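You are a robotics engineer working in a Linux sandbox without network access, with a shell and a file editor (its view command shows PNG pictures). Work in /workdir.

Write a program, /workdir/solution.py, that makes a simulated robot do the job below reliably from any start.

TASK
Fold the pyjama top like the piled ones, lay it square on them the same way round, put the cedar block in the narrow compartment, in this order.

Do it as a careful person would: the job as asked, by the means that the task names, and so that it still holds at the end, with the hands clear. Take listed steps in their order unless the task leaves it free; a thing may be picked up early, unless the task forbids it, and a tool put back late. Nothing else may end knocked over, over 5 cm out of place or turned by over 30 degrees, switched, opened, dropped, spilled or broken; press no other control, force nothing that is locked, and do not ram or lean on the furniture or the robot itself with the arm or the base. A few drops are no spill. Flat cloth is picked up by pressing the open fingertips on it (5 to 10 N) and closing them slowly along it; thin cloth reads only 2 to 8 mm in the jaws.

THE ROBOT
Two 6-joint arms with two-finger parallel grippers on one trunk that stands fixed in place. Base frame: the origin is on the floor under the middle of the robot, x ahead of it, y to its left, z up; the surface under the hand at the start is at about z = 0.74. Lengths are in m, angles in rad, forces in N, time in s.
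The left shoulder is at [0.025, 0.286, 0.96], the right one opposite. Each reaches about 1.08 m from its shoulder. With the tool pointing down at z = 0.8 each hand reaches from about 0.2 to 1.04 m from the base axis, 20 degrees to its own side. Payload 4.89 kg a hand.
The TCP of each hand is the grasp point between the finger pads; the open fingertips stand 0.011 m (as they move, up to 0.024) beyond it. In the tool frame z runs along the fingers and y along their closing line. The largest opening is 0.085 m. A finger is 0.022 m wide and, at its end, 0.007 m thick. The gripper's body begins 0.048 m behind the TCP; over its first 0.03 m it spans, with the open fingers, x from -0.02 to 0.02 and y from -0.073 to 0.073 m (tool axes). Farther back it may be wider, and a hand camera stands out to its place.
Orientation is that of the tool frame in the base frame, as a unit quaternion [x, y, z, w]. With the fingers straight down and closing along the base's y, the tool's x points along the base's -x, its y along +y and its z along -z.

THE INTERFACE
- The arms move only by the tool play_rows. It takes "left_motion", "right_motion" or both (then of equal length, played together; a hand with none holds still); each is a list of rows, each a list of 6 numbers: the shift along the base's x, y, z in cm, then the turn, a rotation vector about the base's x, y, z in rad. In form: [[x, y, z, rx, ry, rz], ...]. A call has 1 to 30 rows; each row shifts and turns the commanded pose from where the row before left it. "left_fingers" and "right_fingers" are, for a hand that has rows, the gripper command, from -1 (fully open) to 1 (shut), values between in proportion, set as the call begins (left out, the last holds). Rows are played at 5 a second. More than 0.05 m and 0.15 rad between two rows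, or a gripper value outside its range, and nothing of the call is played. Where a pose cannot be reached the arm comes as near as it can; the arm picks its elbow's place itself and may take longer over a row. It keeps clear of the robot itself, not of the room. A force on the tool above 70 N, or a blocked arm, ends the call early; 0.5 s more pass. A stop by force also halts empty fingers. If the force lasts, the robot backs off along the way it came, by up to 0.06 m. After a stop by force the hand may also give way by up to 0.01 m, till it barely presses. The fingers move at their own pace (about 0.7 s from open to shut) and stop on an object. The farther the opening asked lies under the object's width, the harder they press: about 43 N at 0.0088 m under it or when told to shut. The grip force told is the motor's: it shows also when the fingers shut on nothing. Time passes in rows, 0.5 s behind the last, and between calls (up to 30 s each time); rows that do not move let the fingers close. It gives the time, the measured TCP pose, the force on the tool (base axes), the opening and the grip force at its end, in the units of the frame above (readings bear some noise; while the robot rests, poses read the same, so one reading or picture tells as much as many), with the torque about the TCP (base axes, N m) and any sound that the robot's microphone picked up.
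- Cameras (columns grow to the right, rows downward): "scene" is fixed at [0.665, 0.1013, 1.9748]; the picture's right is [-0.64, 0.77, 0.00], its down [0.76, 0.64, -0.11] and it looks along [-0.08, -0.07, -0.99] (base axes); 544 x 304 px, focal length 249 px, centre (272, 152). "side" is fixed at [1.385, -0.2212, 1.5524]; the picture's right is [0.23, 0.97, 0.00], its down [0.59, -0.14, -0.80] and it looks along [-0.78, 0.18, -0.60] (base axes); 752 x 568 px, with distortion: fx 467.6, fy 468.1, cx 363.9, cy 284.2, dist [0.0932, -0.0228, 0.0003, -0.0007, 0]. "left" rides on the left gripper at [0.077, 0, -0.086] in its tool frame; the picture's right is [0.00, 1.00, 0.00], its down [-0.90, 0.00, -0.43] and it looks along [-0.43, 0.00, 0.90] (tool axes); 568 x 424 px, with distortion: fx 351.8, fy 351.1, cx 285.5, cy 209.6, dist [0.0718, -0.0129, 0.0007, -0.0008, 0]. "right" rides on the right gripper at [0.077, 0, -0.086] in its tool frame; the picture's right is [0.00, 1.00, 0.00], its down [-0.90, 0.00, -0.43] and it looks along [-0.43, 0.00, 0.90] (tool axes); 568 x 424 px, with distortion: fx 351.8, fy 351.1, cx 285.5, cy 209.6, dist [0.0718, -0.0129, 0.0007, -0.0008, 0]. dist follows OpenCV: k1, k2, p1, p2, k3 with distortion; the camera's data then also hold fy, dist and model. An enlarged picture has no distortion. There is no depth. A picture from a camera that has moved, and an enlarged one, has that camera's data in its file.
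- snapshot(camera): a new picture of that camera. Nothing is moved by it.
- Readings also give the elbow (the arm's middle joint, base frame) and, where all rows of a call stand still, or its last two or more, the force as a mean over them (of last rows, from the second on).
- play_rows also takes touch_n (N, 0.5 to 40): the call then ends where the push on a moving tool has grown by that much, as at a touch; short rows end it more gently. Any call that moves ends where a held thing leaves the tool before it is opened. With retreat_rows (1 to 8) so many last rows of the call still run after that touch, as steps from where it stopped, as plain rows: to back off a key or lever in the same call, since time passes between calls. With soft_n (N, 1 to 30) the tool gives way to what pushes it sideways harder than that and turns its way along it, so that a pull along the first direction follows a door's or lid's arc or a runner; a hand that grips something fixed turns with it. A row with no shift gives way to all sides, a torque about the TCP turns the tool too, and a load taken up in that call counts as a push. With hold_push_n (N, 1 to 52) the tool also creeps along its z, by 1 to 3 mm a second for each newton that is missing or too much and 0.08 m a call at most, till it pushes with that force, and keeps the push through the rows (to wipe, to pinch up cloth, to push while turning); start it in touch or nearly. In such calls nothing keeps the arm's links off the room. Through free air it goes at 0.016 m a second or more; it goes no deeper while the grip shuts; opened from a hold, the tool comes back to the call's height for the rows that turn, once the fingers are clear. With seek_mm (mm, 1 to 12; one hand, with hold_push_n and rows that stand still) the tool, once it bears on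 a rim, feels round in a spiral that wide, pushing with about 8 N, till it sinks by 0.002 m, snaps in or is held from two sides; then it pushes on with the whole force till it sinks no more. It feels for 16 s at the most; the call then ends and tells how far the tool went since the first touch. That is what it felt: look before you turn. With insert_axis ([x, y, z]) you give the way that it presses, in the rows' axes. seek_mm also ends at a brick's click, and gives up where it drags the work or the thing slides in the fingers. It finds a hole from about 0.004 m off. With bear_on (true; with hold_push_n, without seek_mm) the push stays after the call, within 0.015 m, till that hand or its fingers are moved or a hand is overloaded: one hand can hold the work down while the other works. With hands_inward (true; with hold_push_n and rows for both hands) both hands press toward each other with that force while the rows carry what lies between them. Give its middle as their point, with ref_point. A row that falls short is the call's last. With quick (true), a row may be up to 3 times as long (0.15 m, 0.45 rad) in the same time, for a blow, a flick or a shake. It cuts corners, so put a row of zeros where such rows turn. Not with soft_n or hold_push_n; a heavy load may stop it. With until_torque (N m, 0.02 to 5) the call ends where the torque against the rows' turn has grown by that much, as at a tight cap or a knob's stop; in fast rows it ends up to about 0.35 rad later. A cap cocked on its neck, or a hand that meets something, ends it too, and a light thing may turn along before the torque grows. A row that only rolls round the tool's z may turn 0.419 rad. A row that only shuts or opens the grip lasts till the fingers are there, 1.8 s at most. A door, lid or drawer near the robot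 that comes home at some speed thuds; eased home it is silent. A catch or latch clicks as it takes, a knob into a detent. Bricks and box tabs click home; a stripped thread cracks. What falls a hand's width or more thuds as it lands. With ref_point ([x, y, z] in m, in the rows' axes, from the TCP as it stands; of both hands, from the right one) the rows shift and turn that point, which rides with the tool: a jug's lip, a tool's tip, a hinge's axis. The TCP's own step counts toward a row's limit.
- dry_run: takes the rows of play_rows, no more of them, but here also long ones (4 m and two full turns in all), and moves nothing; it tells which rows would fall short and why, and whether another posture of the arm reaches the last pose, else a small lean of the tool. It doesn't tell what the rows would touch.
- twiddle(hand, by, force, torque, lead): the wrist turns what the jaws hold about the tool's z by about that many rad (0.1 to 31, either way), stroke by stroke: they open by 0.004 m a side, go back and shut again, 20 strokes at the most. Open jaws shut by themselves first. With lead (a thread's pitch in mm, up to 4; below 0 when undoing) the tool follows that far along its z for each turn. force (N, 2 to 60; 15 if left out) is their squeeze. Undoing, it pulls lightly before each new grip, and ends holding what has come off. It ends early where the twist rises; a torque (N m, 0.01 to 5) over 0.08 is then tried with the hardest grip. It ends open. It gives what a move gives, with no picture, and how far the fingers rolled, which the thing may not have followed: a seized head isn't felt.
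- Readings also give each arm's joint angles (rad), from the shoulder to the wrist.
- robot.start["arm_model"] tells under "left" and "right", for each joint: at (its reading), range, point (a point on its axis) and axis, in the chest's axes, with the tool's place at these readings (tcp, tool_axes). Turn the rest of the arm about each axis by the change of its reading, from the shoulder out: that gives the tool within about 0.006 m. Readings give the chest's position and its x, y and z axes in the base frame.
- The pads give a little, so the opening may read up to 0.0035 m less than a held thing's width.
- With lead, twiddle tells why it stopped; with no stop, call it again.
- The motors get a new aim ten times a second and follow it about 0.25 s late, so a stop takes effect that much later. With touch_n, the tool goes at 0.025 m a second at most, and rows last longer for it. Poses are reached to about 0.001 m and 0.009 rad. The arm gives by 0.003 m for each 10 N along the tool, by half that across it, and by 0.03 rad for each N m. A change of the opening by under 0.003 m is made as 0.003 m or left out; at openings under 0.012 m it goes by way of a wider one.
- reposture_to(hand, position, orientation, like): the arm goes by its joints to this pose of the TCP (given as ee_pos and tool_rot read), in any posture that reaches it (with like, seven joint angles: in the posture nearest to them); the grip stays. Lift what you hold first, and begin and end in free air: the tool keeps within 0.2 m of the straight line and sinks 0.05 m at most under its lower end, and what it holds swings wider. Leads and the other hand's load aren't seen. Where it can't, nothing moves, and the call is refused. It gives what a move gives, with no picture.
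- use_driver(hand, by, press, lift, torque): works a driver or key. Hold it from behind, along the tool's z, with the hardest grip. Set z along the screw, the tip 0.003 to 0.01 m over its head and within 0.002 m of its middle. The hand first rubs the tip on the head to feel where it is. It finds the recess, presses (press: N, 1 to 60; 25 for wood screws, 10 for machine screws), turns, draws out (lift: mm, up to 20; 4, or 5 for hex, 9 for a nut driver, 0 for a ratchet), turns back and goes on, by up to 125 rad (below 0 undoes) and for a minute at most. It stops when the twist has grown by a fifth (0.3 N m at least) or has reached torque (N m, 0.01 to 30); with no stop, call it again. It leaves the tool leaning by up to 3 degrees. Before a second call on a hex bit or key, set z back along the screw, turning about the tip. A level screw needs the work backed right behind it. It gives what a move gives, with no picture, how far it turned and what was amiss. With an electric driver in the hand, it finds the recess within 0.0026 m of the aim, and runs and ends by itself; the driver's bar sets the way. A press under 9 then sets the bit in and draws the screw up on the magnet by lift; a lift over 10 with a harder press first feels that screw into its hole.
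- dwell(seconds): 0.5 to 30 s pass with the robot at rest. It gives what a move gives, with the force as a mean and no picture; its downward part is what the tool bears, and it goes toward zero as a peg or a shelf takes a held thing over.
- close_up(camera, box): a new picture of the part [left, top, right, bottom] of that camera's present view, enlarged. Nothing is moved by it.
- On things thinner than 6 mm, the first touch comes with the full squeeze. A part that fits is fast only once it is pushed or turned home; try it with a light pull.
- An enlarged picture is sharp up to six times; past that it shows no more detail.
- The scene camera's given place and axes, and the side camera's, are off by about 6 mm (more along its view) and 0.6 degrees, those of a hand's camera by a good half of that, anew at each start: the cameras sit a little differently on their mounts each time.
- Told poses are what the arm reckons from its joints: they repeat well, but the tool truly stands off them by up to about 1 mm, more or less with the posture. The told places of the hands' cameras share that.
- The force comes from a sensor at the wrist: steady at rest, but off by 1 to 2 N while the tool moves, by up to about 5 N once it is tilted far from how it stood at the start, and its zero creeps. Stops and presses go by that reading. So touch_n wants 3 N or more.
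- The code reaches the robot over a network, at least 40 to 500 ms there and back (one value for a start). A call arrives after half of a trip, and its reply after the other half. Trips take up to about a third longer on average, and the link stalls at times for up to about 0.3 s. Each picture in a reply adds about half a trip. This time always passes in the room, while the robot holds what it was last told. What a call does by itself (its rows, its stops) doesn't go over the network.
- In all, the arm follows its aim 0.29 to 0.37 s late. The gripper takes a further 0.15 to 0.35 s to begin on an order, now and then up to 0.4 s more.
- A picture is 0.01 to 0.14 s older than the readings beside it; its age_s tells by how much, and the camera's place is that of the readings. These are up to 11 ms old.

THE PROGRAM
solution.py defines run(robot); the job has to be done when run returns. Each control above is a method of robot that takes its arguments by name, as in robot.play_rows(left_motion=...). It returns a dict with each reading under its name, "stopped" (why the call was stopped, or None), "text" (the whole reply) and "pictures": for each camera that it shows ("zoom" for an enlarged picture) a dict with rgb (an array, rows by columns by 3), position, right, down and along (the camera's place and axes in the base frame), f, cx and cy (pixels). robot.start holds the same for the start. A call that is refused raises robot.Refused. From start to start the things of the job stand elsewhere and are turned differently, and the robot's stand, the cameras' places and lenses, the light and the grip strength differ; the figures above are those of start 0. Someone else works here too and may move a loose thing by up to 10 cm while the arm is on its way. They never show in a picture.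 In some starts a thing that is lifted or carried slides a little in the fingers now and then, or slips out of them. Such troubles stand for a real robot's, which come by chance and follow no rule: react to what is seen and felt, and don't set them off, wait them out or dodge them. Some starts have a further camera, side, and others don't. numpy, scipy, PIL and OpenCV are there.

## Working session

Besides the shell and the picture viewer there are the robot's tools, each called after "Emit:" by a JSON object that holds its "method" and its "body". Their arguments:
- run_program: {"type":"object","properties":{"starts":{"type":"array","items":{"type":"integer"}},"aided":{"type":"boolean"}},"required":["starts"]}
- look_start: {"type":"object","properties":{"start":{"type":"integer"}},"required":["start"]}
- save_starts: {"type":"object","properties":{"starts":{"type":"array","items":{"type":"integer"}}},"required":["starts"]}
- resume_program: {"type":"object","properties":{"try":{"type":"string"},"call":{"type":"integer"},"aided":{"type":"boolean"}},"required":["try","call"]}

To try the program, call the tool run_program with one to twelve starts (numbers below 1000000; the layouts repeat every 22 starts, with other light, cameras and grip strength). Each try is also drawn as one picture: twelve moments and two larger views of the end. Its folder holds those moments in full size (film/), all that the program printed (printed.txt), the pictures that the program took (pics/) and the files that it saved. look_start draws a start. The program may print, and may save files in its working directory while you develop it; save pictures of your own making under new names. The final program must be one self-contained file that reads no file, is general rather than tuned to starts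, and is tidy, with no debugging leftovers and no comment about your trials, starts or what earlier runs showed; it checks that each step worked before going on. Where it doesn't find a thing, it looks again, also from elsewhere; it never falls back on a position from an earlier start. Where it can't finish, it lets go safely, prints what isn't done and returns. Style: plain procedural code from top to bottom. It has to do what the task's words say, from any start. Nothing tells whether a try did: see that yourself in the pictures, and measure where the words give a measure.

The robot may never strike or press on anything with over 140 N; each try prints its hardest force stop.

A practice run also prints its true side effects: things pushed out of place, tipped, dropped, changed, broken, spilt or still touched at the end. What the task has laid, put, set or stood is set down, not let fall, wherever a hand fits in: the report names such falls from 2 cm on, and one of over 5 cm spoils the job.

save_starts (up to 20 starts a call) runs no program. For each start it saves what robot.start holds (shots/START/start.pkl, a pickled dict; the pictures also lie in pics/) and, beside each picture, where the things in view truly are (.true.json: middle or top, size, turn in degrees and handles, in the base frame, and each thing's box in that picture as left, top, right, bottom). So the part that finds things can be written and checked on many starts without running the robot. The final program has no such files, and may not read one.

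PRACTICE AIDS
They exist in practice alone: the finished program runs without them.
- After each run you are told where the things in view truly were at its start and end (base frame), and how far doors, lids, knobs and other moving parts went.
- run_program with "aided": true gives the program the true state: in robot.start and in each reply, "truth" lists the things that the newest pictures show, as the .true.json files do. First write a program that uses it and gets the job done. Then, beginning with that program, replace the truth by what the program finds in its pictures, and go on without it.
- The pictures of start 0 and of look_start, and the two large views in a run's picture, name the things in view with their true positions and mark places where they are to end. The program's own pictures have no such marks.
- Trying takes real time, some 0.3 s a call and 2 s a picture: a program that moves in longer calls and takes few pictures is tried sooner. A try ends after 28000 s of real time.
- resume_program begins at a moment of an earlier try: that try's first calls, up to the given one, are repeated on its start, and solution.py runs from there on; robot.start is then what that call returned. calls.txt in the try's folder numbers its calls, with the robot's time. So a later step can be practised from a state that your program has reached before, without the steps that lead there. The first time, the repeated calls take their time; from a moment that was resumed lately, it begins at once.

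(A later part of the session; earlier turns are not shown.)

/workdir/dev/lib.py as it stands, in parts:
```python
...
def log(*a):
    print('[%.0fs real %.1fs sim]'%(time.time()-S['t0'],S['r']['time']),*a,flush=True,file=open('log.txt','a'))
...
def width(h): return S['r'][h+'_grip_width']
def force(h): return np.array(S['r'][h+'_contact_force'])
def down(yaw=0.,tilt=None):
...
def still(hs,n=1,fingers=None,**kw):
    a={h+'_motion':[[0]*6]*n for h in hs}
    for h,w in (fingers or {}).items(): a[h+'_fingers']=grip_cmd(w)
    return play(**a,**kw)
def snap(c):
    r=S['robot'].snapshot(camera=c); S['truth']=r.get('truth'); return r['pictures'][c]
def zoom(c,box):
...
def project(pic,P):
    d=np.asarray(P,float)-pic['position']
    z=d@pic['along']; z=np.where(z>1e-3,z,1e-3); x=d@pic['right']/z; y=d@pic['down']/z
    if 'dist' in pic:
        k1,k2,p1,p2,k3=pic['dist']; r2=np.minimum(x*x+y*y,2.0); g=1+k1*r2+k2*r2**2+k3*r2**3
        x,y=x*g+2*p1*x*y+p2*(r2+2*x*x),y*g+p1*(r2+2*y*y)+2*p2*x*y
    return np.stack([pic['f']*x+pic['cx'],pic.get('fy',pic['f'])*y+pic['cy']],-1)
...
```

View /tmp/m.png

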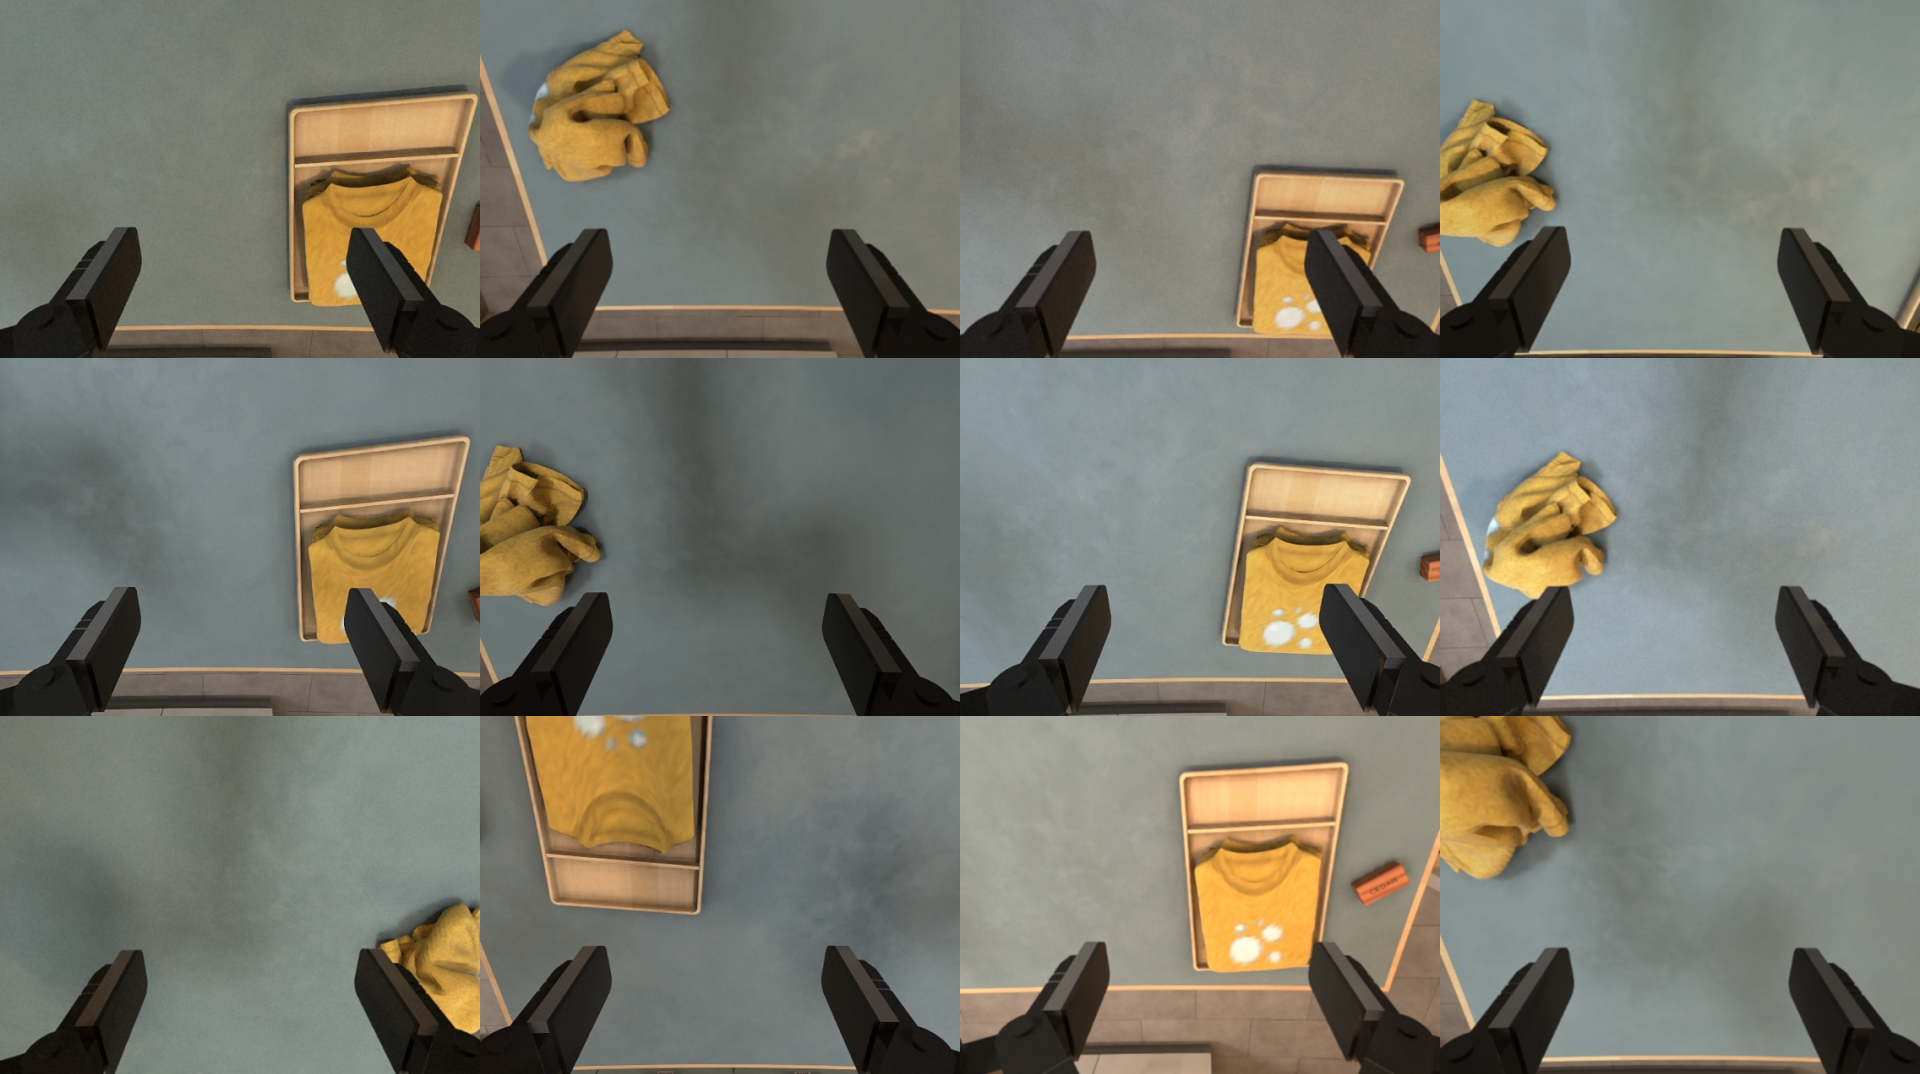

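```bash
mkdir -p /workdir/src; cd /workdir; df -h . | tail -1
cat > src/10_head.py <<'E'
"""Fold the pyjama top, lay it on the pile and put the cedar block in the narrow compartment.

A hand's pose is the array [x, y, z, yaw, tilt_x, tilt_y]: the place of its fingertips, its turn
about the vertical, and its lean as a level rotation vector. A frame on the table is [x, y, angle].
"""
import itertools

import cv2
import numpy as np
from scipy import ndimage
from scipy.optimize import least_squares
from scipy.spatial.transform import Rotation

HANDS = ("left", "right")
SIDE = {"left": 1.0, "right": -1.0}
OTHER = {"left": "right", "right": "left"}
TABLE_Z = 0.74
TIP = 0.026             # the shut fingertips stand this far beyond the TCP
OPEN = 0.085
DOWN = Rotation.from_quat([0, 1, 0, 0])

state = {}              # the robot, its last reading and what has been found out so far


class Failed(Exception):
    """A step did not work."""


def say(text):
    print(f"{state['reading']['time']:6.1f} s  {text}")


# ---------------------------------------------------------------- plane geometry

def unit(v):
    v = np.asarray(v, float)
    return v / np.maximum(np.linalg.norm(v, axis=-1, keepdims=True), 1e-9)


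def heading(v):
    return np.arctan2(v[1], v[0])


def direction(angle):
    return np.stack([np.cos(angle), np.sin(angle)], -1)


def wrap(angle, period=2 * np.pi):
    return (angle + period / 2) % period - period / 2


def to_table(frame, points):
    """Points given in a frame, as table coordinates."""
    c, s = np.cos(frame[2]), np.sin(frame[2])
    return np.asarray(points, float) @ np.array([[c, s], [-s, c]]) + frame[:2]


def to_frame(frame, points):
    c, s = np.cos(frame[2]), np.sin(frame[2])
    return (np.asarray(points, float) - frame[:2]) @ np.array([[c, -s], [s, c]])


def at_height(points, z):
    points = np.asarray(points, float)
    return np.concatenate([points, np.full(points.shape[:-1] + (1,), z)], -1)


def rectangle(x0, x1, y0, y1):
    return np.array([[x0, y0], [x1, y0], [x1, y1], [x0, y1]], float)


def along_line(corners, spacing, closed=False):
    """Evenly spaced points on a polyline."""
    corners = np.vstack([corners, corners[:1]]) if closed else np.asarray(corners, float)
    run = np.r_[0, np.cumsum(np.linalg.norm(np.diff(corners, axis=0), axis=1))]
    at = np.linspace(0, run[-1], max(2, int(round(run[-1] / spacing)) + 1))
    points = np.stack([np.interp(at, run, c) for c in corners.T], -1)
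    return points[:-1] if closed else points

E
cat > src/20_arm.py <<'E'

# ---------------------------------------------------------------- the arms' geometry

UPPER_ARM, FOREARM, WRIST_SIDE, WRIST_LINK, TOOL_LENGTH = 0.425, 0.392, 0.127, 0.1, 0.242
FULL_STRETCH = 0.795


def shoulder(hand):
    return np.array([0.06, 0.42 * SIDE[hand], 0.96])


def pose(xy, height, yaw=0.0, tilt=(0.0, 0.0)):
    """The pose with the fingertips that high over a point of the table."""
    return np.array([xy[0], xy[1], TABLE_Z + height, yaw, tilt[0], tilt[1]], float)


def pointing(way, angle):
    """The tilt that swings the fingers by an angle from straight down toward a level direction."""
    return angle * np.array([way[1], -way[0]])


def orientation(poses):
    poses = np.asarray(poses, float)
    turn = Rotation.from_rotvec(poses[..., 3:4] * [0, 0, 1.0])
    return Rotation.from_rotvec(at_height(poses[..., 4:], 0.0)) * turn * DOWN


def measured_pose(hand):
    rotation = Rotation.from_quat(state["reading"][hand + "_tool_rot"])
    axis = rotation.apply([0, 0, 1.0])
    tilt = pointing(unit(axis[:2]), np.arccos(np.clip(-axis[2], -1, 1)))
    turn = Rotation.from_rotvec([*tilt, 0]).inv() * rotation * DOWN.inv()
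    tip = np.asarray(state["reading"][hand + "_ee_pos"]) + TIP * axis
    return np.r_[tip, turn.as_rotvec()[2], tilt]


def wrist_points(hand, poses):
    """The wrist's three joints, from the tool inward, and the bearing of the arm's plane."""
    axis = orientation(poses).apply([0, 0, 1.0])
    outer = poses[:, :3] - (TIP + TOOL_LENGTH) * axis
    offset = outer - shoulder(hand)
    radius = np.maximum(np.hypot(offset[:, 0], offset[:, 1]), WRIST_SIDE)
    bearing = np.arctan2(offset[:, 1], offset[:, 0]) + SIDE[hand] * np.arcsin(WRIST_SIDE / radius)
    normal = at_height(direction(bearing + np.pi / 2), 0.0)
    middle = outer - WRIST_LINK * unit(np.cross(axis, normal))
    return outer, middle, middle + SIDE[hand] * WRIST_SIDE * normal, bearing


def stretch(hand, poses):
    return np.linalg.norm(wrist_points(hand, poses)[2] - shoulder(hand), axis=1)


def lean_to_reach(hand, poses):
    """The poses, each leaning outward no more than it must to be reached."""
    poses = np.array(poses, float)
    outward = unit(poses[:, :2] - shoulder(hand)[:2])
    for _ in range(110):
        short = stretch(hand, poses) > FULL_STRETCH
        if not short.any():
            break
        poses[short, 4:] += 0.01 * outward[short, ::-1] * [1, -1]
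    return poses


def spare_reach(hand, xy, height, lean):
    """How much farther the arm could stretch when it puts its fingertips there at that lean."""
    radius = np.linalg.norm(np.asarray(xy) - shoulder(hand)[:2], axis=-1)
    length = TIP + TOOL_LENGTH
    out = np.sqrt(np.maximum(radius ** 2 - WRIST_SIDE ** 2, 0))
    out = out - length * np.sin(lean) - WRIST_LINK * np.cos(lean)
    up = TABLE_Z + height + length * np.cos(lean) - WRIST_LINK * np.sin(lean) - shoulder(hand)[2]
    return np.minimum(FULL_STRETCH - np.hypot(out, up), radius - 0.27)


def arm_spheres(hand, poses):
    """Spheres that cover the arm in each pose: centres (pose, sphere, 3) and radii."""
    outer, middle, inner, _ = wrist_points(hand, poses)
    span = inner - shoulder(hand)
    length = np.clip(np.linalg.norm(span, axis=1, keepdims=True), 0.1, UPPER_ARM + FOREARM - 1e-4)
    foot = (UPPER_ARM ** 2 - FOREARM ** 2 + length ** 2) / (2 * length)
    up = unit([0, 0, 1.0] - unit(span) * unit(span)[:, 2:])
    elbow = shoulder(hand) + foot * unit(span) + np.sqrt(UPPER_ARM ** 2 - foot ** 2) * up
    beside = SIDE[hand] * 0.0 + unit(middle - inner) * 0.135
    tool = np.array([[0, 0, 0.01, 0.025], [0, 0.03, -0.02, 0.022], [0, -0.03, -0.02, 0.022],
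                     [0, 0.045, -0.06, 0.028], [0, -0.045, -0.06, 0.028], [0.08, 0, -0.09, 0.035]]
                    + [[0, 0, -z, 0.047] for z in np.arange(0.09, 0.30, 0.04)])
    axes = orientation(poses).as_matrix()
    tcp = poses[:, :3] - TIP * axes[:, :, 2]
    centres, radii = [tcp[:, None] + np.einsum("pij,sj->psi", axes, tool[:, :3])], list(tool[:, 3])
    for a, b, last, count, radius in ((outer, middle, 1.4, 4, 0.047), (middle, inner, 1.2, 4, 0.05),
                                      (inner, elbow, 1.0, 9, 0.055), (elbow, elbow + beside, 1.0, 3, 0.07)):
        centres.append(a[:, None] + np.linspace(0, last, count)[:, None] * (b - a)[:, None])
        radii += [radius] * count
    return np.concatenate(centres, 1), np.array(radii)


def arm_gap(paths):
    """The least distance between the two arms along their paths; a hand with none stands still."""
    (a, ra), (b, rb) = (arm_spheres(h, paths[h] if h in paths else measured_pose(h)[None]) for h in HANDS)
    return (np.linalg.norm(a[:, :, None] - b[:, None], axis=-1) - ra[:, None] - rb).min()


def sample_paths(waypoints, step=0.045, turn=0.13):
    """Poses one row apart along each hand's waypoints, the first and the last included."""
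    paths = {h: [lean_to_reach(h, w[:1])] for h, w in waypoints.items()}
    for k in range(1, len(next(iter(waypoints.values())))):
        share = np.linspace(0, 1, 41)[:, None]
        fine = {h: lean_to_reach(h, w[k - 1] + share * (w[k] - w[k - 1])) for h, w in waypoints.items()}
        steps = np.array([np.diff(f, axis=0) for f in fine.values()])
        angle = np.linalg.norm(steps[..., 3:], axis=-1)
        cost = np.maximum((np.linalg.norm(steps[..., :3], axis=-1) + TIP * angle) / step, angle / turn)
        run = np.r_[0, np.cumsum(cost.max(0) + 1e-6)]
        at = np.linspace(0, run[-1], int(np.ceil(run[-1])) + 1)[1:]
        for h, f in fine.items():
            paths[h].append(np.stack([np.interp(at, run, c) for c in f.T], -1))
    return {h: np.vstack(p) for h, p in paths.items()}


def ease(waypoints):
    """The smallest margin, in metres, that the waypoints leave in reach, wrist turn and clearance."""
    paths = sample_paths(waypoints, step=0.06, turn=0.3)
    margins = [arm_gap(paths)] if len(paths) == 2 else []
    for hand, path in paths.items():
        twist = np.abs(path[:, 3] - wrist_points(hand, path)[3]).max()
        margins += [0.1 * (min(2.85 - twist, 3.05 - np.abs(path[:, 3]).max())),
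                    10 * (FULL_STRETCH + 0.01 - stretch(hand, path).max())]
    return min(margins)


# ---------------------------------------------------------------- moving

def opening(hand):
    return state["reading"][hand + "_grip_width"]


def holds_cloth(hand):
    return opening(hand) > 0.0007


def play(rows, fingers=None, **options):
    for hand in rows:
        options[hand + "_motion"] = np.asarray(rows[hand], float).tolist()
        if fingers and hand in fingers:
            options[hand + "_fingers"] = float(np.clip(1 - 2 * fingers[hand] / OPEN, -1, 1))
    state["reading"] = state["robot"].play_rows(**options)
    return state["reading"]["stopped"]


def hold_still(hands, rows=1, fingers=None, **options):
    return play({h: np.zeros((rows, 6)) for h in hands}, fingers, **options)


def move(goals, step=0.045, turn=0.13, fingers=None, **options):
    """Take each hand through its list of poses. Only a touch that was asked for may stop it."""
    waypoints = {h: np.vstack([measured_pose(h), g]) for h, g in goals.items()}
    paths = sample_paths(waypoints, step, turn)
    if arm_gap({h: p[1:] for h, p in paths.items()}) < min(0.0, arm_gap({}) - 0.002):
        raise Failed("the arms would meet")
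    rows = {}
    for hand, path in paths.items():
        path[0] = waypoints[hand][0]
        rotations = orientation(path)
        tcp = path[:, :3] - TIP * rotations.apply([0, 0, 1.0])
        rows[hand] = np.hstack([100 * np.diff(tcp, axis=0), (rotations[1:] * rotations[:-1].inv()).as_rotvec()])
    for first in range(0, len(rows[hand]), 30):
        stopped = play({h: r[first:first + 30] for h, r in rows.items()}, fingers, **options)
        if stopped and "touch_n" in options and "as was asked" in stopped:
            return True
        if stopped:
            raise Failed(stopped)
    if max(np.linalg.norm(measured_pose(h)[:3] - p[-1, :3]) for h, p in paths.items()) > 0.02:
        raise Failed("a hand fell short of its goal")
    return False


def shifted(hand, x=0.0, y=0.0, z=0.0):
    return measured_pose(hand) + [x, y, z, 0, 0, 0]


def rest_pose(hand):
    return pose((0.38, 0.5 * SIDE[hand]), 0.4)


def travel(goals, fingers=None):
    """Bring empty hands to poses in free air, in an order in which the arms keep apart."""
    now = {h: measured_pose(h) for h in HANDS}
    rest = {h: rest_pose(h) for h in HANDS}
    final = {h: goals.get(h, now[h]) for h in HANDS}
    idle = {h: goals.get(h, rest[h]) for h in HANDS}
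    routes = [[final], [idle]]
    for hand in HANDS:
        other = OTHER[hand]
        routes += [[{hand: idle[hand], other: now[other]}, idle],
                   [{hand: now[hand], other: rest[other]}, {hand: idle[hand], other: rest[other]}, idle]]
    routes.append([rest, idle])
    best, best_gap = None, -1.0
    for route in routes:
        paths = sample_paths({h: np.array([now[h]] + [leg[h] for leg in route]) for h in HANDS}, 0.06, 0.3)
        gap = arm_gap(paths)
        if gap > best_gap + 0.005:
            best, best_gap = route, gap
        if gap > 0.03:
            break
    moving = [h for h in HANDS if h in goals or any(leg[h] is not now[h] for leg in best)]
    move({h: [leg[h] for leg in best] for h in moving}, fingers=fingers)

E
sed -i 's/beside = SIDE\[hand\] \* 0.0 + unit/beside = unit/' src/20_arm.py
cat > src/30_cam.py <<'E'

# ---------------------------------------------------------------- cameras

MAP_CELL = 0.002
MAP_ORIGIN = np.array([0.05, -0.95])
MAP_SHAPE = (660, 950)
# What one open finger hides from its hand's camera, in that camera's normalised coordinates.
FINGER_SHADE = np.array([[0.31, 0.13], [0.47, 0.13], [0.56, 0.18], [0.68, 0.33], [0.9, 0.46],
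                         [0.9, 0.7], [0.44, 0.7], [0.29, 0.29]])


def mounted(picture, correction):
    """A hand camera's place and axes (columns: right, down, along) after a correction of its mount."""
    axes = np.stack([picture["right"], picture["down"], picture["along"]], 1)
    return picture["position"] + axes @ correction[:3], axes @ Rotation.from_rotvec(correction[3:]).as_matrix()


def camera_of(picture):
    return mounted(picture, state["mounts"].get(picture["camera"], np.zeros(6)))


def lens_of(picture):
    matrix = np.array([[picture["f"], 0, picture["cx"] - 0.5],
                       [0, picture.get("fy", picture["f"]), picture["cy"] - 0.5], [0, 0, 1.0]])
    return matrix, np.asarray(picture.get("dist", np.zeros(5)), float)


def project(picture, points):
    """Pixel coordinates of points in the base frame."""
    place, axes = camera_of(picture)
    local = (np.asarray(points, np.float32) - place.astype(np.float32)) @ axes.astype(np.float32)
    depth = np.maximum(local[..., 2], 1e-3)
    x, y = local[..., 0] / depth, local[..., 1] / depth
    matrix, (k1, k2, p1, p2, k3) = lens_of(picture)
    r2 = np.minimum(x * x + y * y, 2.0)
    gain = 1 + r2 * (k1 + r2 * (k2 + r2 * k3))
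    x, y = x * gain + 2 * p1 * x * y + p2 * (r2 + 2 * x * x), y * gain + 2 * p2 * x * y + p1 * (r2 + 2 * y * y)
    return np.stack([matrix[0, 0] * x + matrix[0, 2], matrix[1, 1] * y + matrix[1, 2]], -1).astype(np.float32)


def sight_lines(picture, pixels):
    """Unit directions, in the camera's own axes, of the rays through pixels."""
    flat = cv2.undistortPoints(np.asarray(pixels, np.float64).reshape(-1, 1, 2), *lens_of(picture))
    return unit(at_height(flat[:, 0], 1.0))


def tagged(picture, camera):
    """The picture with its camera's name and a mask of the pixels that the robot does not hide."""
    picture = dict(picture, camera=camera)
    clear = np.ones(picture["rgb"].shape[:2], np.uint8)
    place, axes = camera_of(picture)
    for hand in HANDS:
        if hand == camera:
            for mirror in (1, -1):
                shade = FINGER_SHADE * [mirror, 1] * picture["f"] + [picture["cx"], picture["cy"]]
                cv2.fillPoly(clear, [shade.astype(np.int32)], 0)
            continue
        centres, radii = arm_spheres(hand, measured_pose(hand)[None])
        for centre, radius in zip(centres[0], radii + 0.012):
            if (centre - place) @ axes[:, 2] > 0.5 * radius:
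                ring = radius * unit(np.array(list(itertools.product((-1, 0, 1), repeat=3))))
                outline = np.clip(project(picture, centre + ring), -5000, 5000)
                cv2.fillConvexPoly(clear, cv2.convexHull(outline.astype(np.int32)), 0)
    picture["clear"] = clear
    return picture


def snapshot(camera):
    return tagged(state["robot"].snapshot(camera=camera)["pictures"][camera], camera)


def view_pose(target, distance, yaw=0.0, slant=0.25):
    """The pose from which a hand's camera has a point in the middle of its unhidden view.

    The line of sight slants from the vertical by that angle, in the direction of the yaw."""
    ahead = direction(yaw)
    view = np.r_[0, 0, 0, yaw, pointing(ahead, slant - 0.235)]
    camera = np.asarray(target) - distance * np.r_[np.sin(slant) * ahead, -np.cos(slant)]
    view[:3] = camera + orientation(view).apply([-0.077, 0, 0.086 + TIP])
    return view


def map_points():
    return MAP_ORIGIN + MAP_CELL * np.stack(np.indices(MAP_SHAPE), -1)


def map_cells(points):
    return (np.asarray(points) - MAP_ORIGIN) / MAP_CELL


def map_values(image, points):
    cells = np.moveaxis(map_cells(points), -1, 0)
    return ndimage.map_coordinates(image, cells, order=1, mode="nearest", output=float)


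def map_polygon(corners):
    mask = np.zeros(MAP_SHAPE, np.uint8)
    cv2.fillPoly(mask, [np.round(16 * map_cells(corners)[:, ::-1]).astype(np.int32)], 1, shift=4)
    return mask > 0


def signed_distance(mask):
    """Distance to the mask's outline in metres: positive inside, negative outside."""
    inside, outside = (cv2.distanceTransform(m.astype(np.uint8), cv2.DIST_L2, cv2.DIST_MASK_PRECISE)
                       for m in (mask, ~mask))
    return MAP_CELL * (inside - outside + np.where(mask, -0.5, 0.5))


def rectified(picture, points):
    """The picture's colours at a grid of points in the base frame, and where it shows them."""
    pixels = project(picture, points)
    colours = cv2.remap(picture["rgb"], pixels, None, cv2.INTER_LINEAR, borderMode=cv2.BORDER_REPLICATE)
    return colours.astype(np.float32), cv2.remap(picture["clear"], pixels, None, cv2.INTER_NEAREST) > 0


def tints(colours, camera):
    """Redness and yellowness, as log ratios of channels, over those of the table in that camera."""
    logs = np.log(colours + 4.0)
    ratios = np.stack([logs[..., 0] - logs[..., 1], logs[..., 1] - logs[..., 2]], -1)
    return ratios - state["table_tint"].get(camera, 0.0)


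def top_view(pictures, z=TABLE_Z + 0.002):
    """The pictures blended into maps of the level z: redness, yellowness, brightness and coverage."""
    points = at_height(map_points(), z).astype(np.float32)
    total, weights = np.zeros(MAP_SHAPE + (3,), np.float32), np.zeros(MAP_SHAPE, np.float32)
    for picture in pictures:
        colours, shown = rectified(picture, points)
        offset = points - camera_of(picture)[0].astype(np.float32)
        steep = offset[..., 2] ** 2 / (offset ** 2).sum(-1)
        inset = cv2.distanceTransform(shown.astype(np.uint8), cv2.DIST_L2, 3)
        weight = np.minimum(inset / 10, 1) * steep ** 8
        green = colours[..., 1] / np.median(picture["rgb"][::4, ::4, 1][picture["clear"][::4, ::4] > 0])
        total += weight[..., None] * np.dstack([tints(colours, picture["camera"]), green])
        weights += weight
    red, yellow, bright = np.moveaxis(total / np.maximum(weights, 1e-12)[..., None], -1, 0)
    return {"red": red, "yellow": yellow, "bright": bright, "seen": weights > 1e-9}


def calibrate(hand, pictures):
    """Correct the hand camera's mount so that the rays to points seen in several pictures meet."""
    sift = cv2.SIFT_create(nfeatures=900, contrastThreshold=0.012)
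    features = []
    for picture in pictures:
        clear = cv2.erode(picture["clear"], np.ones((15, 15), np.uint8))
        keys, descriptors = sift.detectAndCompute(cv2.cvtColor(picture["rgb"], cv2.COLOR_RGB2GRAY), clear)
        if len(keys) > 10:
            features.append((picture, sight_lines(picture, [k.pt for k in keys]), descriptors))
    pairs = []
    for (first, rays_a, a), (second, rays_b, b) in itertools.combinations(features, 2):
        matches = [m for m, n in cv2.BFMatcher().knnMatch(a, b, k=2) if m.distance < 0.8 * n.distance]
        if matches:
            pairs.append((first, second, rays_a[[m.queryIdx for m in matches]], rays_b[[m.trainIdx for m in matches]]))
    if not pairs:
        return

    def misses(correction):
        gaps = []
        for first, second, rays_a, rays_b in pairs:
            (place_a, axes_a), (place_b, axes_b) = mounted(first, correction), mounted(second, correction)
            gaps.append(unit(np.cross(rays_a @ axes_a.T, rays_b @ axes_b.T)) @ (place_b - place_a))
        return np.concatenate(gaps)

    correction, spread = np.zeros(6), np.repeat([0.003, 0.005], 3)
    for scale in (0.006, 0.003, 0.0015, 0.001, 0.001):
        weight = np.exp(-0.5 * (misses(correction) / (1.5 * scale)) ** 2) / (2 * scale)
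        correction = least_squares(lambda c: np.r_[weight * misses(c), c / spread], correction, x_scale=spread).x
    agreeing = int((np.abs(misses(correction)) < 0.0012).sum())
    if agreeing >= 30:
        state["mounts"][hand] = correction
    say(f"{hand} camera: {agreeing} points agree on its mount")
    dbg('mount', hand, correction * 1000, len(misses(correction)), (np.abs(misses(0*correction)) < 0.0012).sum()) #DBG

E
cat > src/40_find.py <<'E'

# ---------------------------------------------------------------- finding the things

def regions(mask, least_area):
    """The mask's connected regions of at least that area, the largest first."""
    count, labels, stats, _ = cv2.connectedComponentsWithStats(mask.astype(np.uint8), connectivity=4)
    order = 1 + np.argsort(-stats[1:, cv2.CC_STAT_AREA])
    return [labels == k for k in order if stats[k, cv2.CC_STAT_AREA] * MAP_CELL ** 2 >= least_area]


def opened(mask, size):
    kernel = cv2.getStructuringElement(cv2.MORPH_ELLIPSE, (size, size))
    return cv2.morphologyEx(mask.astype(np.uint8), cv2.MORPH_OPEN, kernel) > 0


def mask_points(mask):
    return MAP_ORIGIN + MAP_CELL * np.argwhere(mask)


def bounding_box(points):
    """The smallest rectangle round the points: its frame, x along the long side, and its size."""
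    centre, size, degrees = cv2.minAreaRect(np.asarray(points, np.float32))
    angle = np.radians(degrees) + (np.pi / 2 if size[1] > size[0] else 0)
    return np.r_[centre, wrap(angle, np.pi)], np.array(sorted(size, reverse=True))


def box_corners(frame, size, margin=0.0):
    x, y = np.asarray(size) / 2 + margin
    return to_table(frame, rectangle(-x, x, -y, y))


def learn_table_tint(picture):
    """Take the commonest tint in front of the robot as that of the table."""
    grid = np.stack(np.meshgrid(np.arange(0.5, 0.9, 0.004), np.arange(-0.4, 0.4, 0.004)), -1)
    colours, shown = rectified(picture, at_height(grid, TABLE_Z))
    state["table_tint"].pop(picture["camera"], None)
    values = tints(colours, picture["camera"])[shown]
    plain = values[values[:, 1] < np.percentile(values[:, 1], 30) + 0.12]
    state["table_tint"][picture["camera"]] = np.median(plain, axis=0).astype(np.float32)


def find_things(view):
    """The table and the rough places of the tray, the block and the loose top in a view from above."""
    red, yellow = (cv2.GaussianBlur(view[k], (0, 0), 1.0) for k in ("red", "yellow"))
    bare = opened(view["seen"] & (red < 0.11) & (np.abs(yellow) < 0.25) & (view["bright"] > 0.3), 7)
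    tables = regions(bare, 0.2)
    if not tables:
        return {}
    found = {"table": bounding_box(mask_points(tables[0]))}
    on_table = map_polygon(box_corners(*found["table"], -0.006))
    for blob in regions(opened(on_table & view["seen"] & (red > 0.2), 5), 0.0012):
        area = blob.sum() * MAP_CELL ** 2
        cloth = (yellow[blob] > 0.7).mean()
        wood = (opened(blob & (yellow < 0.6), 9)).sum() * MAP_CELL ** 2
        if area < 0.008 and np.median(red[blob]) > 0.5:
            found.setdefault("block", bounding_box(mask_points(blob)))
        elif area > 0.04 and wood > 0.008:
            found.setdefault("tray", bounding_box(mask_points(blob)))
        elif area > 0.012 and cloth > 0.6:
            found.setdefault("top", bounding_box(mask_points(blob)))
    return found


def look_round():
    """Look over the whole table, from more places while something is missing."""
    pictures = []
    for x, y, yaw in ((0.3, 0.3, 0.0), (0.58, 0.33, 0.0), (0.55, 0.2, 0.9), (0.6, 0.5, -0.9), (0.35, 0.55, 0.3)):
        travel({h: pose((x, y * SIDE[h]), 0.46, yaw * SIDE[h]) for h in HANDS}, {h: OPEN for h in HANDS})
        pictures += [snapshot(h) for h in HANDS]
        if len(pictures) < 4:
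            continue
        for picture in pictures[2:4]:
            learn_table_tint(picture)
        view = top_view(pictures, TABLE_Z + 0.01)
        found = find_things(view)
        dump('round', pictures); dbg(found); show('round', view, [box_corners(*b) for b in found.values()]) #DBG
        if len(found) == 4:
            state.update(found)
            return
    raise Failed("could not find the " + ", ".join({"table", "tray", "block", "top"} - set(found)))


def nearer_hand(point):
    return min(HANDS, key=lambda h: np.linalg.norm(point[:2] - shoulder(h)[:2]))


def calibrate_cameras():
    """Each hand looks from several sides at the tray or at the top, whichever is on its side."""
    tray_hand = max(HANDS, key=lambda h: SIDE[h] * (state["tray"][0][1] - state["top"][0][1]))
    targets = {tray_hand: state["tray"][0][:2], OTHER[tray_hand]: state["top"][0][:2]}
    pictures = {h: [] for h in HANDS}
    for turn, distance, slant in ((-1.1, 0.36, 0.3), (-0.4, 0.42, 0.55), (0.2, 0.34, 0.15), (1.1, 0.38, 0.35)):
        travel({h: view_pose(at_height(t, TABLE_Z + 0.03), distance, heading(t - shoulder(h)[:2]) + turn, slant)
                for h, t in targets.items()})
        for hand in HANDS:
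            pictures[hand].append(snapshot(hand))
    dump('calib', pictures) #DBG
    for hand in HANDS:
        calibrate(hand, pictures[hand])


def map_free_space():
    free = map_polygon(box_corners(*state["table"]))
    for name, margin in (("tray", 0.0), ("block", 0.01)):
        free &= ~map_polygon(box_corners(*state[name], margin))
    state["room"] = signed_distance(free)


def without_tray(picture):
    """The picture with the tray and its pile marked as hidden."""
    corners = box_corners(*state["tray"], 0.004)
    outline = project(picture, np.vstack([at_height(corners, TABLE_Z + z) for z in (0.0, 0.05)]))
    clear = picture["clear"].copy()
    cv2.fillConvexPoly(clear, cv2.convexHull(np.clip(outline, -5000, 5000).astype(np.int32)), 0)
    return dict(picture, clear=clear)


def cloth_in(pictures, z=TABLE_Z + 0.003):
    """The loose top in these pictures: its outline as a map, where its print shows, and if it is all in view."""
    view = top_view([without_tray(p) for p in pictures], z)
    on_table = map_polygon(box_corners(*state["table"], -0.002))
    yellow = view["seen"] & on_table & (view["yellow"] > 0.45) & (view["red"] < 0.62)
    blobs = regions(opened(yellow, 3), 0.008)
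    if not blobs:
        return None
    level = np.median(view["bright"][blobs[0]])
    white = view["seen"] & ~yellow & (view["bright"] > max(1.12 * level, 1.22)) & (view["red"] < 0.25)
    white &= signed_distance(blobs[0]) > -0.025
    solid = ndimage.binary_fill_holes(cv2.morphologyEx((blobs[0] | opened(white, 3)).astype(np.uint8),
                                                       cv2.MORPH_CLOSE, np.ones((3, 3), np.uint8)))
    mask = regions(solid, 0.008)[0]
    depth = cv2.GaussianBlur(signed_distance(mask), (0, 0), 0.8)
    rim = (depth < 0) & (depth > -0.006) & (state["room"] > 0.02)
    points = mask_points(mask)
    contour = max(cv2.findContours(mask.astype(np.uint8), cv2.RETR_EXTERNAL, cv2.CHAIN_APPROX_NONE)[0], key=len)
    return {"mask": mask, "depth": depth, "points": points, "centre": points.mean(0), "view": view,
            "outline": MAP_ORIGIN + MAP_CELL * contour[:, 0, ::-1], "area": mask.sum() * MAP_CELL ** 2,
            "print": opened(white & mask, 3), "whole": (rim & ~view["seen"]).sum() < 20, "pictures": pictures}


def look_at_top(near):
    """Look with both hands at the loose top, which should lie near that point."""
    pictures = []
    for attempt in range(4):
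        goals = {}
        for hand in HANDS:
            spot = np.array([np.clip(near[0] - 0.11 - 0.06 * (attempt % 2), 0.3, 0.72), near[1] + 0.15 * SIDE[hand]])
            if spare_reach(hand, spot, 0.43, 0.12) > 0:
                goals[hand] = pose(spot, 0.43)
        if len(goals) < 2:
            hand = nearer_hand(near)
            turn = heading(near - shoulder(hand)[:2]) + (0.0, 0.6, -0.6, 0.0)[attempt]
            goals = {hand: view_pose(at_height(near, TABLE_Z), 0.56, turn, 0.3)}
        travel(goals, {h: OPEN for h in goals})
        pictures += [snapshot(h) for h in goals]
        cloth = cloth_in(pictures)
        if cloth is None:
            look_round()
            map_free_space()
            near, pictures = state["top"][0][:2], []
            continue
        dump('top', pictures) #DBG
        if cloth["whole"]:
            break
        near = cloth["centre"]
    if cloth is None:
        raise Failed("the top is not to be seen")
    return cloth

E
cat > src/50_spread.py <<'E'

# ---------------------------------------------------------------- the top's shape

# One half of the top lying flat. x runs from the tips of the collar toward the hem, y sideways.
HALF_OUTLINE = np.array([[0.013, 0.0], [0.011, 0.025], [0.0, 0.05], [0.012, 0.064], [0.049, 0.139],
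                         [0.128, 0.233], [0.196, 0.169], [0.173, 0.142], [0.41, 0.147], [0.41, 0.0]])
OUTLINE = np.vstack([HALF_OUTLINE[::-1] * [1, -1], HALF_OUTLINE[1:-1]])
SHOULDERS = along_line(np.vstack([HALF_OUTLINE[4:0:-1] * [1, -1], HALF_OUTLINE[:5]]), 0.006)
LENGTH = HALF_OUTLINE[-1, 0]


def fit_line(cloth, line, frame, scale=0.004):
    """Shift and turn the frame until the line given in it lies on the cloth's outline."""
    return least_squares(lambda f: map_values(cloth["depth"], to_table(f, line)), frame, loss="cauchy",
                         f_scale=scale, x_scale=[0.01, 0.01, 0.07], diff_step=None, max_nfev=30).x


def find_shoulders(cloth):
    """The top's frame as its collar and shoulders show it, and their mean distance from the outline."""
    outline = along_line(cloth["outline"], 0.006, closed=True)
    chest = np.array([[x, y] for x in (0.07, 0.11, 0.15) for y in (-0.08, 0, 0.08)])

    def misfit(frame):
        edge = np.minimum(np.abs(map_values(cloth["depth"], to_table(frame, SHOULDERS))), 0.015).mean()
        return edge + np.clip(0.01 - map_values(cloth["depth"], to_table(frame, chest)), 0, 0.03).mean()

    guesses = []
    for a, b in zip(np.roll(outline, 8, 0), np.roll(outline, -8, 0)):
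        guesses += [np.r_[(a + b) / 2, heading(b - a) + turn] for turn in (np.pi / 2, -np.pi / 2)]
    frame = min((fit_line(cloth, SHOULDERS, g) for g in sorted(guesses, key=misfit)[:12]), key=misfit)
    return frame, misfit(frame)


def shows_front(cloth, frame):
    chest = map_polygon(to_table(frame, rectangle(0.08, 0.26, -0.07, 0.07)))
    return (cloth["print"] & chest).sum() * MAP_CELL ** 2 > 0.0002


# ---------------------------------------------------------------- taking hold of cloth

PINCH = 0.032           # the opening with which the fingertips are set on cloth


def grip_near(cloth, point, closing=None):
    """The place nearest to a point at which both fingertips rest on cloth, and their closing direction."""
    pads = np.array([[s * (PINCH / 2 + d), w] for s in (-1, 1) for d in (0.0, 0.006) for w in (-0.008, 0, 0.008)])
    places = cloth["points"][np.linalg.norm(cloth["points"] - point, axis=1) < 0.07]
    best = None
    for angle in np.arange(0, np.pi, np.pi / 12) if closing is None else [closing]:
        cover = np.clip(map_values(cloth["depth"], places[:, None] + to_table([0, 0, angle], pads)), -0.01, 0.002)
        cost = np.linalg.norm(places - point, axis=1) - 6 * cover.mean(1)
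        if len(cost) and (best is None or cost.min() < best[0]):
            best = cost.min(), places[cost.argmin()], angle
    if best is None:
        raise Failed("no cloth where it was expected")
    return best[1:]


def yaws_for(closing):
    """The yaws at which the fingers close along that direction."""
    yaw = wrap(closing - np.pi / 2, np.pi)
    return [yaw, yaw - np.copysign(np.pi, yaw)]


def pinch(grips):
    """Press the open fingertips on the cloth at these poses and close them."""
    hands = list(grips)
    travel({h: g + [0, 0, 0.11, 0, 0, 0] for h, g in grips.items()}, {h: PINCH for h in hands})
    move({h: [g + [0, 0, 0.007, 0, 0, 0]] for h, g in grips.items()}, step=0.04)
    hold_still(hands, 3, {h: 0.0 for h in hands}, hold_push_n=7)
    dbg('pinch', {h: (measured_pose(h), opening(h), state['reading'][h + '_contact_force']) for h in hands}) #DBG
    if not all(holds_cloth(h) for h in hands):
        raise Failed("the fingers closed on nothing")


def let_go(hands, width=PINCH):
    hold_still(hands, 1, {h: width for h in hands})
    move({h: [shifted(h, z=0.1)] for h in hands})


def put_down():
    """Lower whatever cloth the hands still hold to the free table and let it go."""
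    holding = [h for h in HANDS if holds_cloth(h) and opening(h) < 0.02]
    low = {h: measured_pose(h) for h in holding}
    for hand in holding:
        low[hand][2] = TABLE_Z + 0.03
    if holding:
        move({h: [p] for h, p in low.items()})
    down = [h for h in HANDS if measured_pose(h)[2] < TABLE_Z + 0.1]
    if down:
        let_go(down)


def pull_taut(most):
    """Draw the hands apart until the cloth between them pulls, by that much at most."""
    apart = unit(measured_pose("left")[:2] - measured_pose("right")[:2])
    move({h: [shifted(h, *(SIDE[h] * apart * most / 2))] for h in HANDS}, step=0.005, touch_n=3)
    span = np.linalg.norm(measured_pose("left")[:2] - measured_pose("right")[:2])
    dbg('taut', span, [opening(h) for h in HANDS]) #DBG
    return span


def places_for(footprint, reaches, near):
    """Frames on the table, best first, in which a footprint has room and the hands can do their part.

    Each reach is (hand or None for either, point in the frame, height, greatest lean)."""
    grid = np.array(list(itertools.product(np.arange(0.2, 1.1, 0.025), np.arange(-0.6, 0.61, 0.025))))
    edge = along_line(footprint, 0.04, closed=True)
    frames, scores = [], []
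    for angle in np.arange(-np.pi, np.pi, np.pi / 12):
        room = map_values(state["room"], grid[:, None] + to_table([0, 0, angle], edge)).min(1)
        spare = np.min([np.max([spare_reach(h, grid + to_table([0, 0, angle], point), height, lean)
                                for h in ([hand] if hand else HANDS)], 0) for hand, point, height, lean in reaches], 0)
        score = np.minimum(room, 0.06) + 3 * np.minimum(room - 0.01, 0) + np.minimum(spare, 0.04)
        scores.append(score + 3 * np.minimum(spare, 0) - 0.03 * np.linalg.norm(grid - near, axis=1))
        frames.append(at_height(grid, angle))
    return np.vstack(frames), np.concatenate(scores)


# ---------------------------------------------------------------- spreading the top

def draw_out(cloth, end):
    """Hang the top from one end and lay it down lengthwise. Returns where that end and the other lie."""
    spot, closing = grip_near(cloth, end)
    hand = nearer_hand(spot)
    frames, scores = places_for(rectangle(-0.3, 0.28, -0.13, 0.13),
                                [(hand, (-0.29, 0), 0.55, 0.6), (hand, (0.25, 0), 0, 0.0),
                                 (OTHER[hand], (-0.27, 0), 0, 0.0), (hand, (-0.25, 0), 0, 0.0)], spot)
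    frame = frames[np.argmax(scores - 0.02 * np.abs(np.cos(frames[:, 2])))]
    start, finish = to_table(frame, [(-0.29, 0), (0.25, 0)])
    yaw = min(yaws_for(closing), key=lambda y: abs(y - heading(spot - shoulder(hand)[:2])))
    last_yaw = yaws_for(frame[2] + np.pi / 2)[0]
    travel({hand: pose(spot, 0.2, yaw), OTHER[hand]: rest_pose(OTHER[hand])})
    pinch({hand: pose(spot, 0, yaw)})
    lifted = spot + 0.5 * (cloth["centre"] - spot)
    move({hand: [pose(lifted, 0.3, yaw), pose(start, 0.55, last_yaw)]})
    hold_still([hand], 2)
    dsnap('hang1') #DBG
    move({hand: [pose(start, 0.5, last_yaw), pose(finish, 0.012, last_yaw)]})
    let_go([hand])
    return finish, start


def two_hand_grips(spots, closings, plan):
    """Share two spots between the hands and choose their yaws so that a plan is easiest to carry out.

    plan(grips, order) gives each hand's further waypoints; order tells which spot each hand has."""
    best = None
    for order in ({"left": 0, "right": 1}, {"left": 1, "right": 0}):
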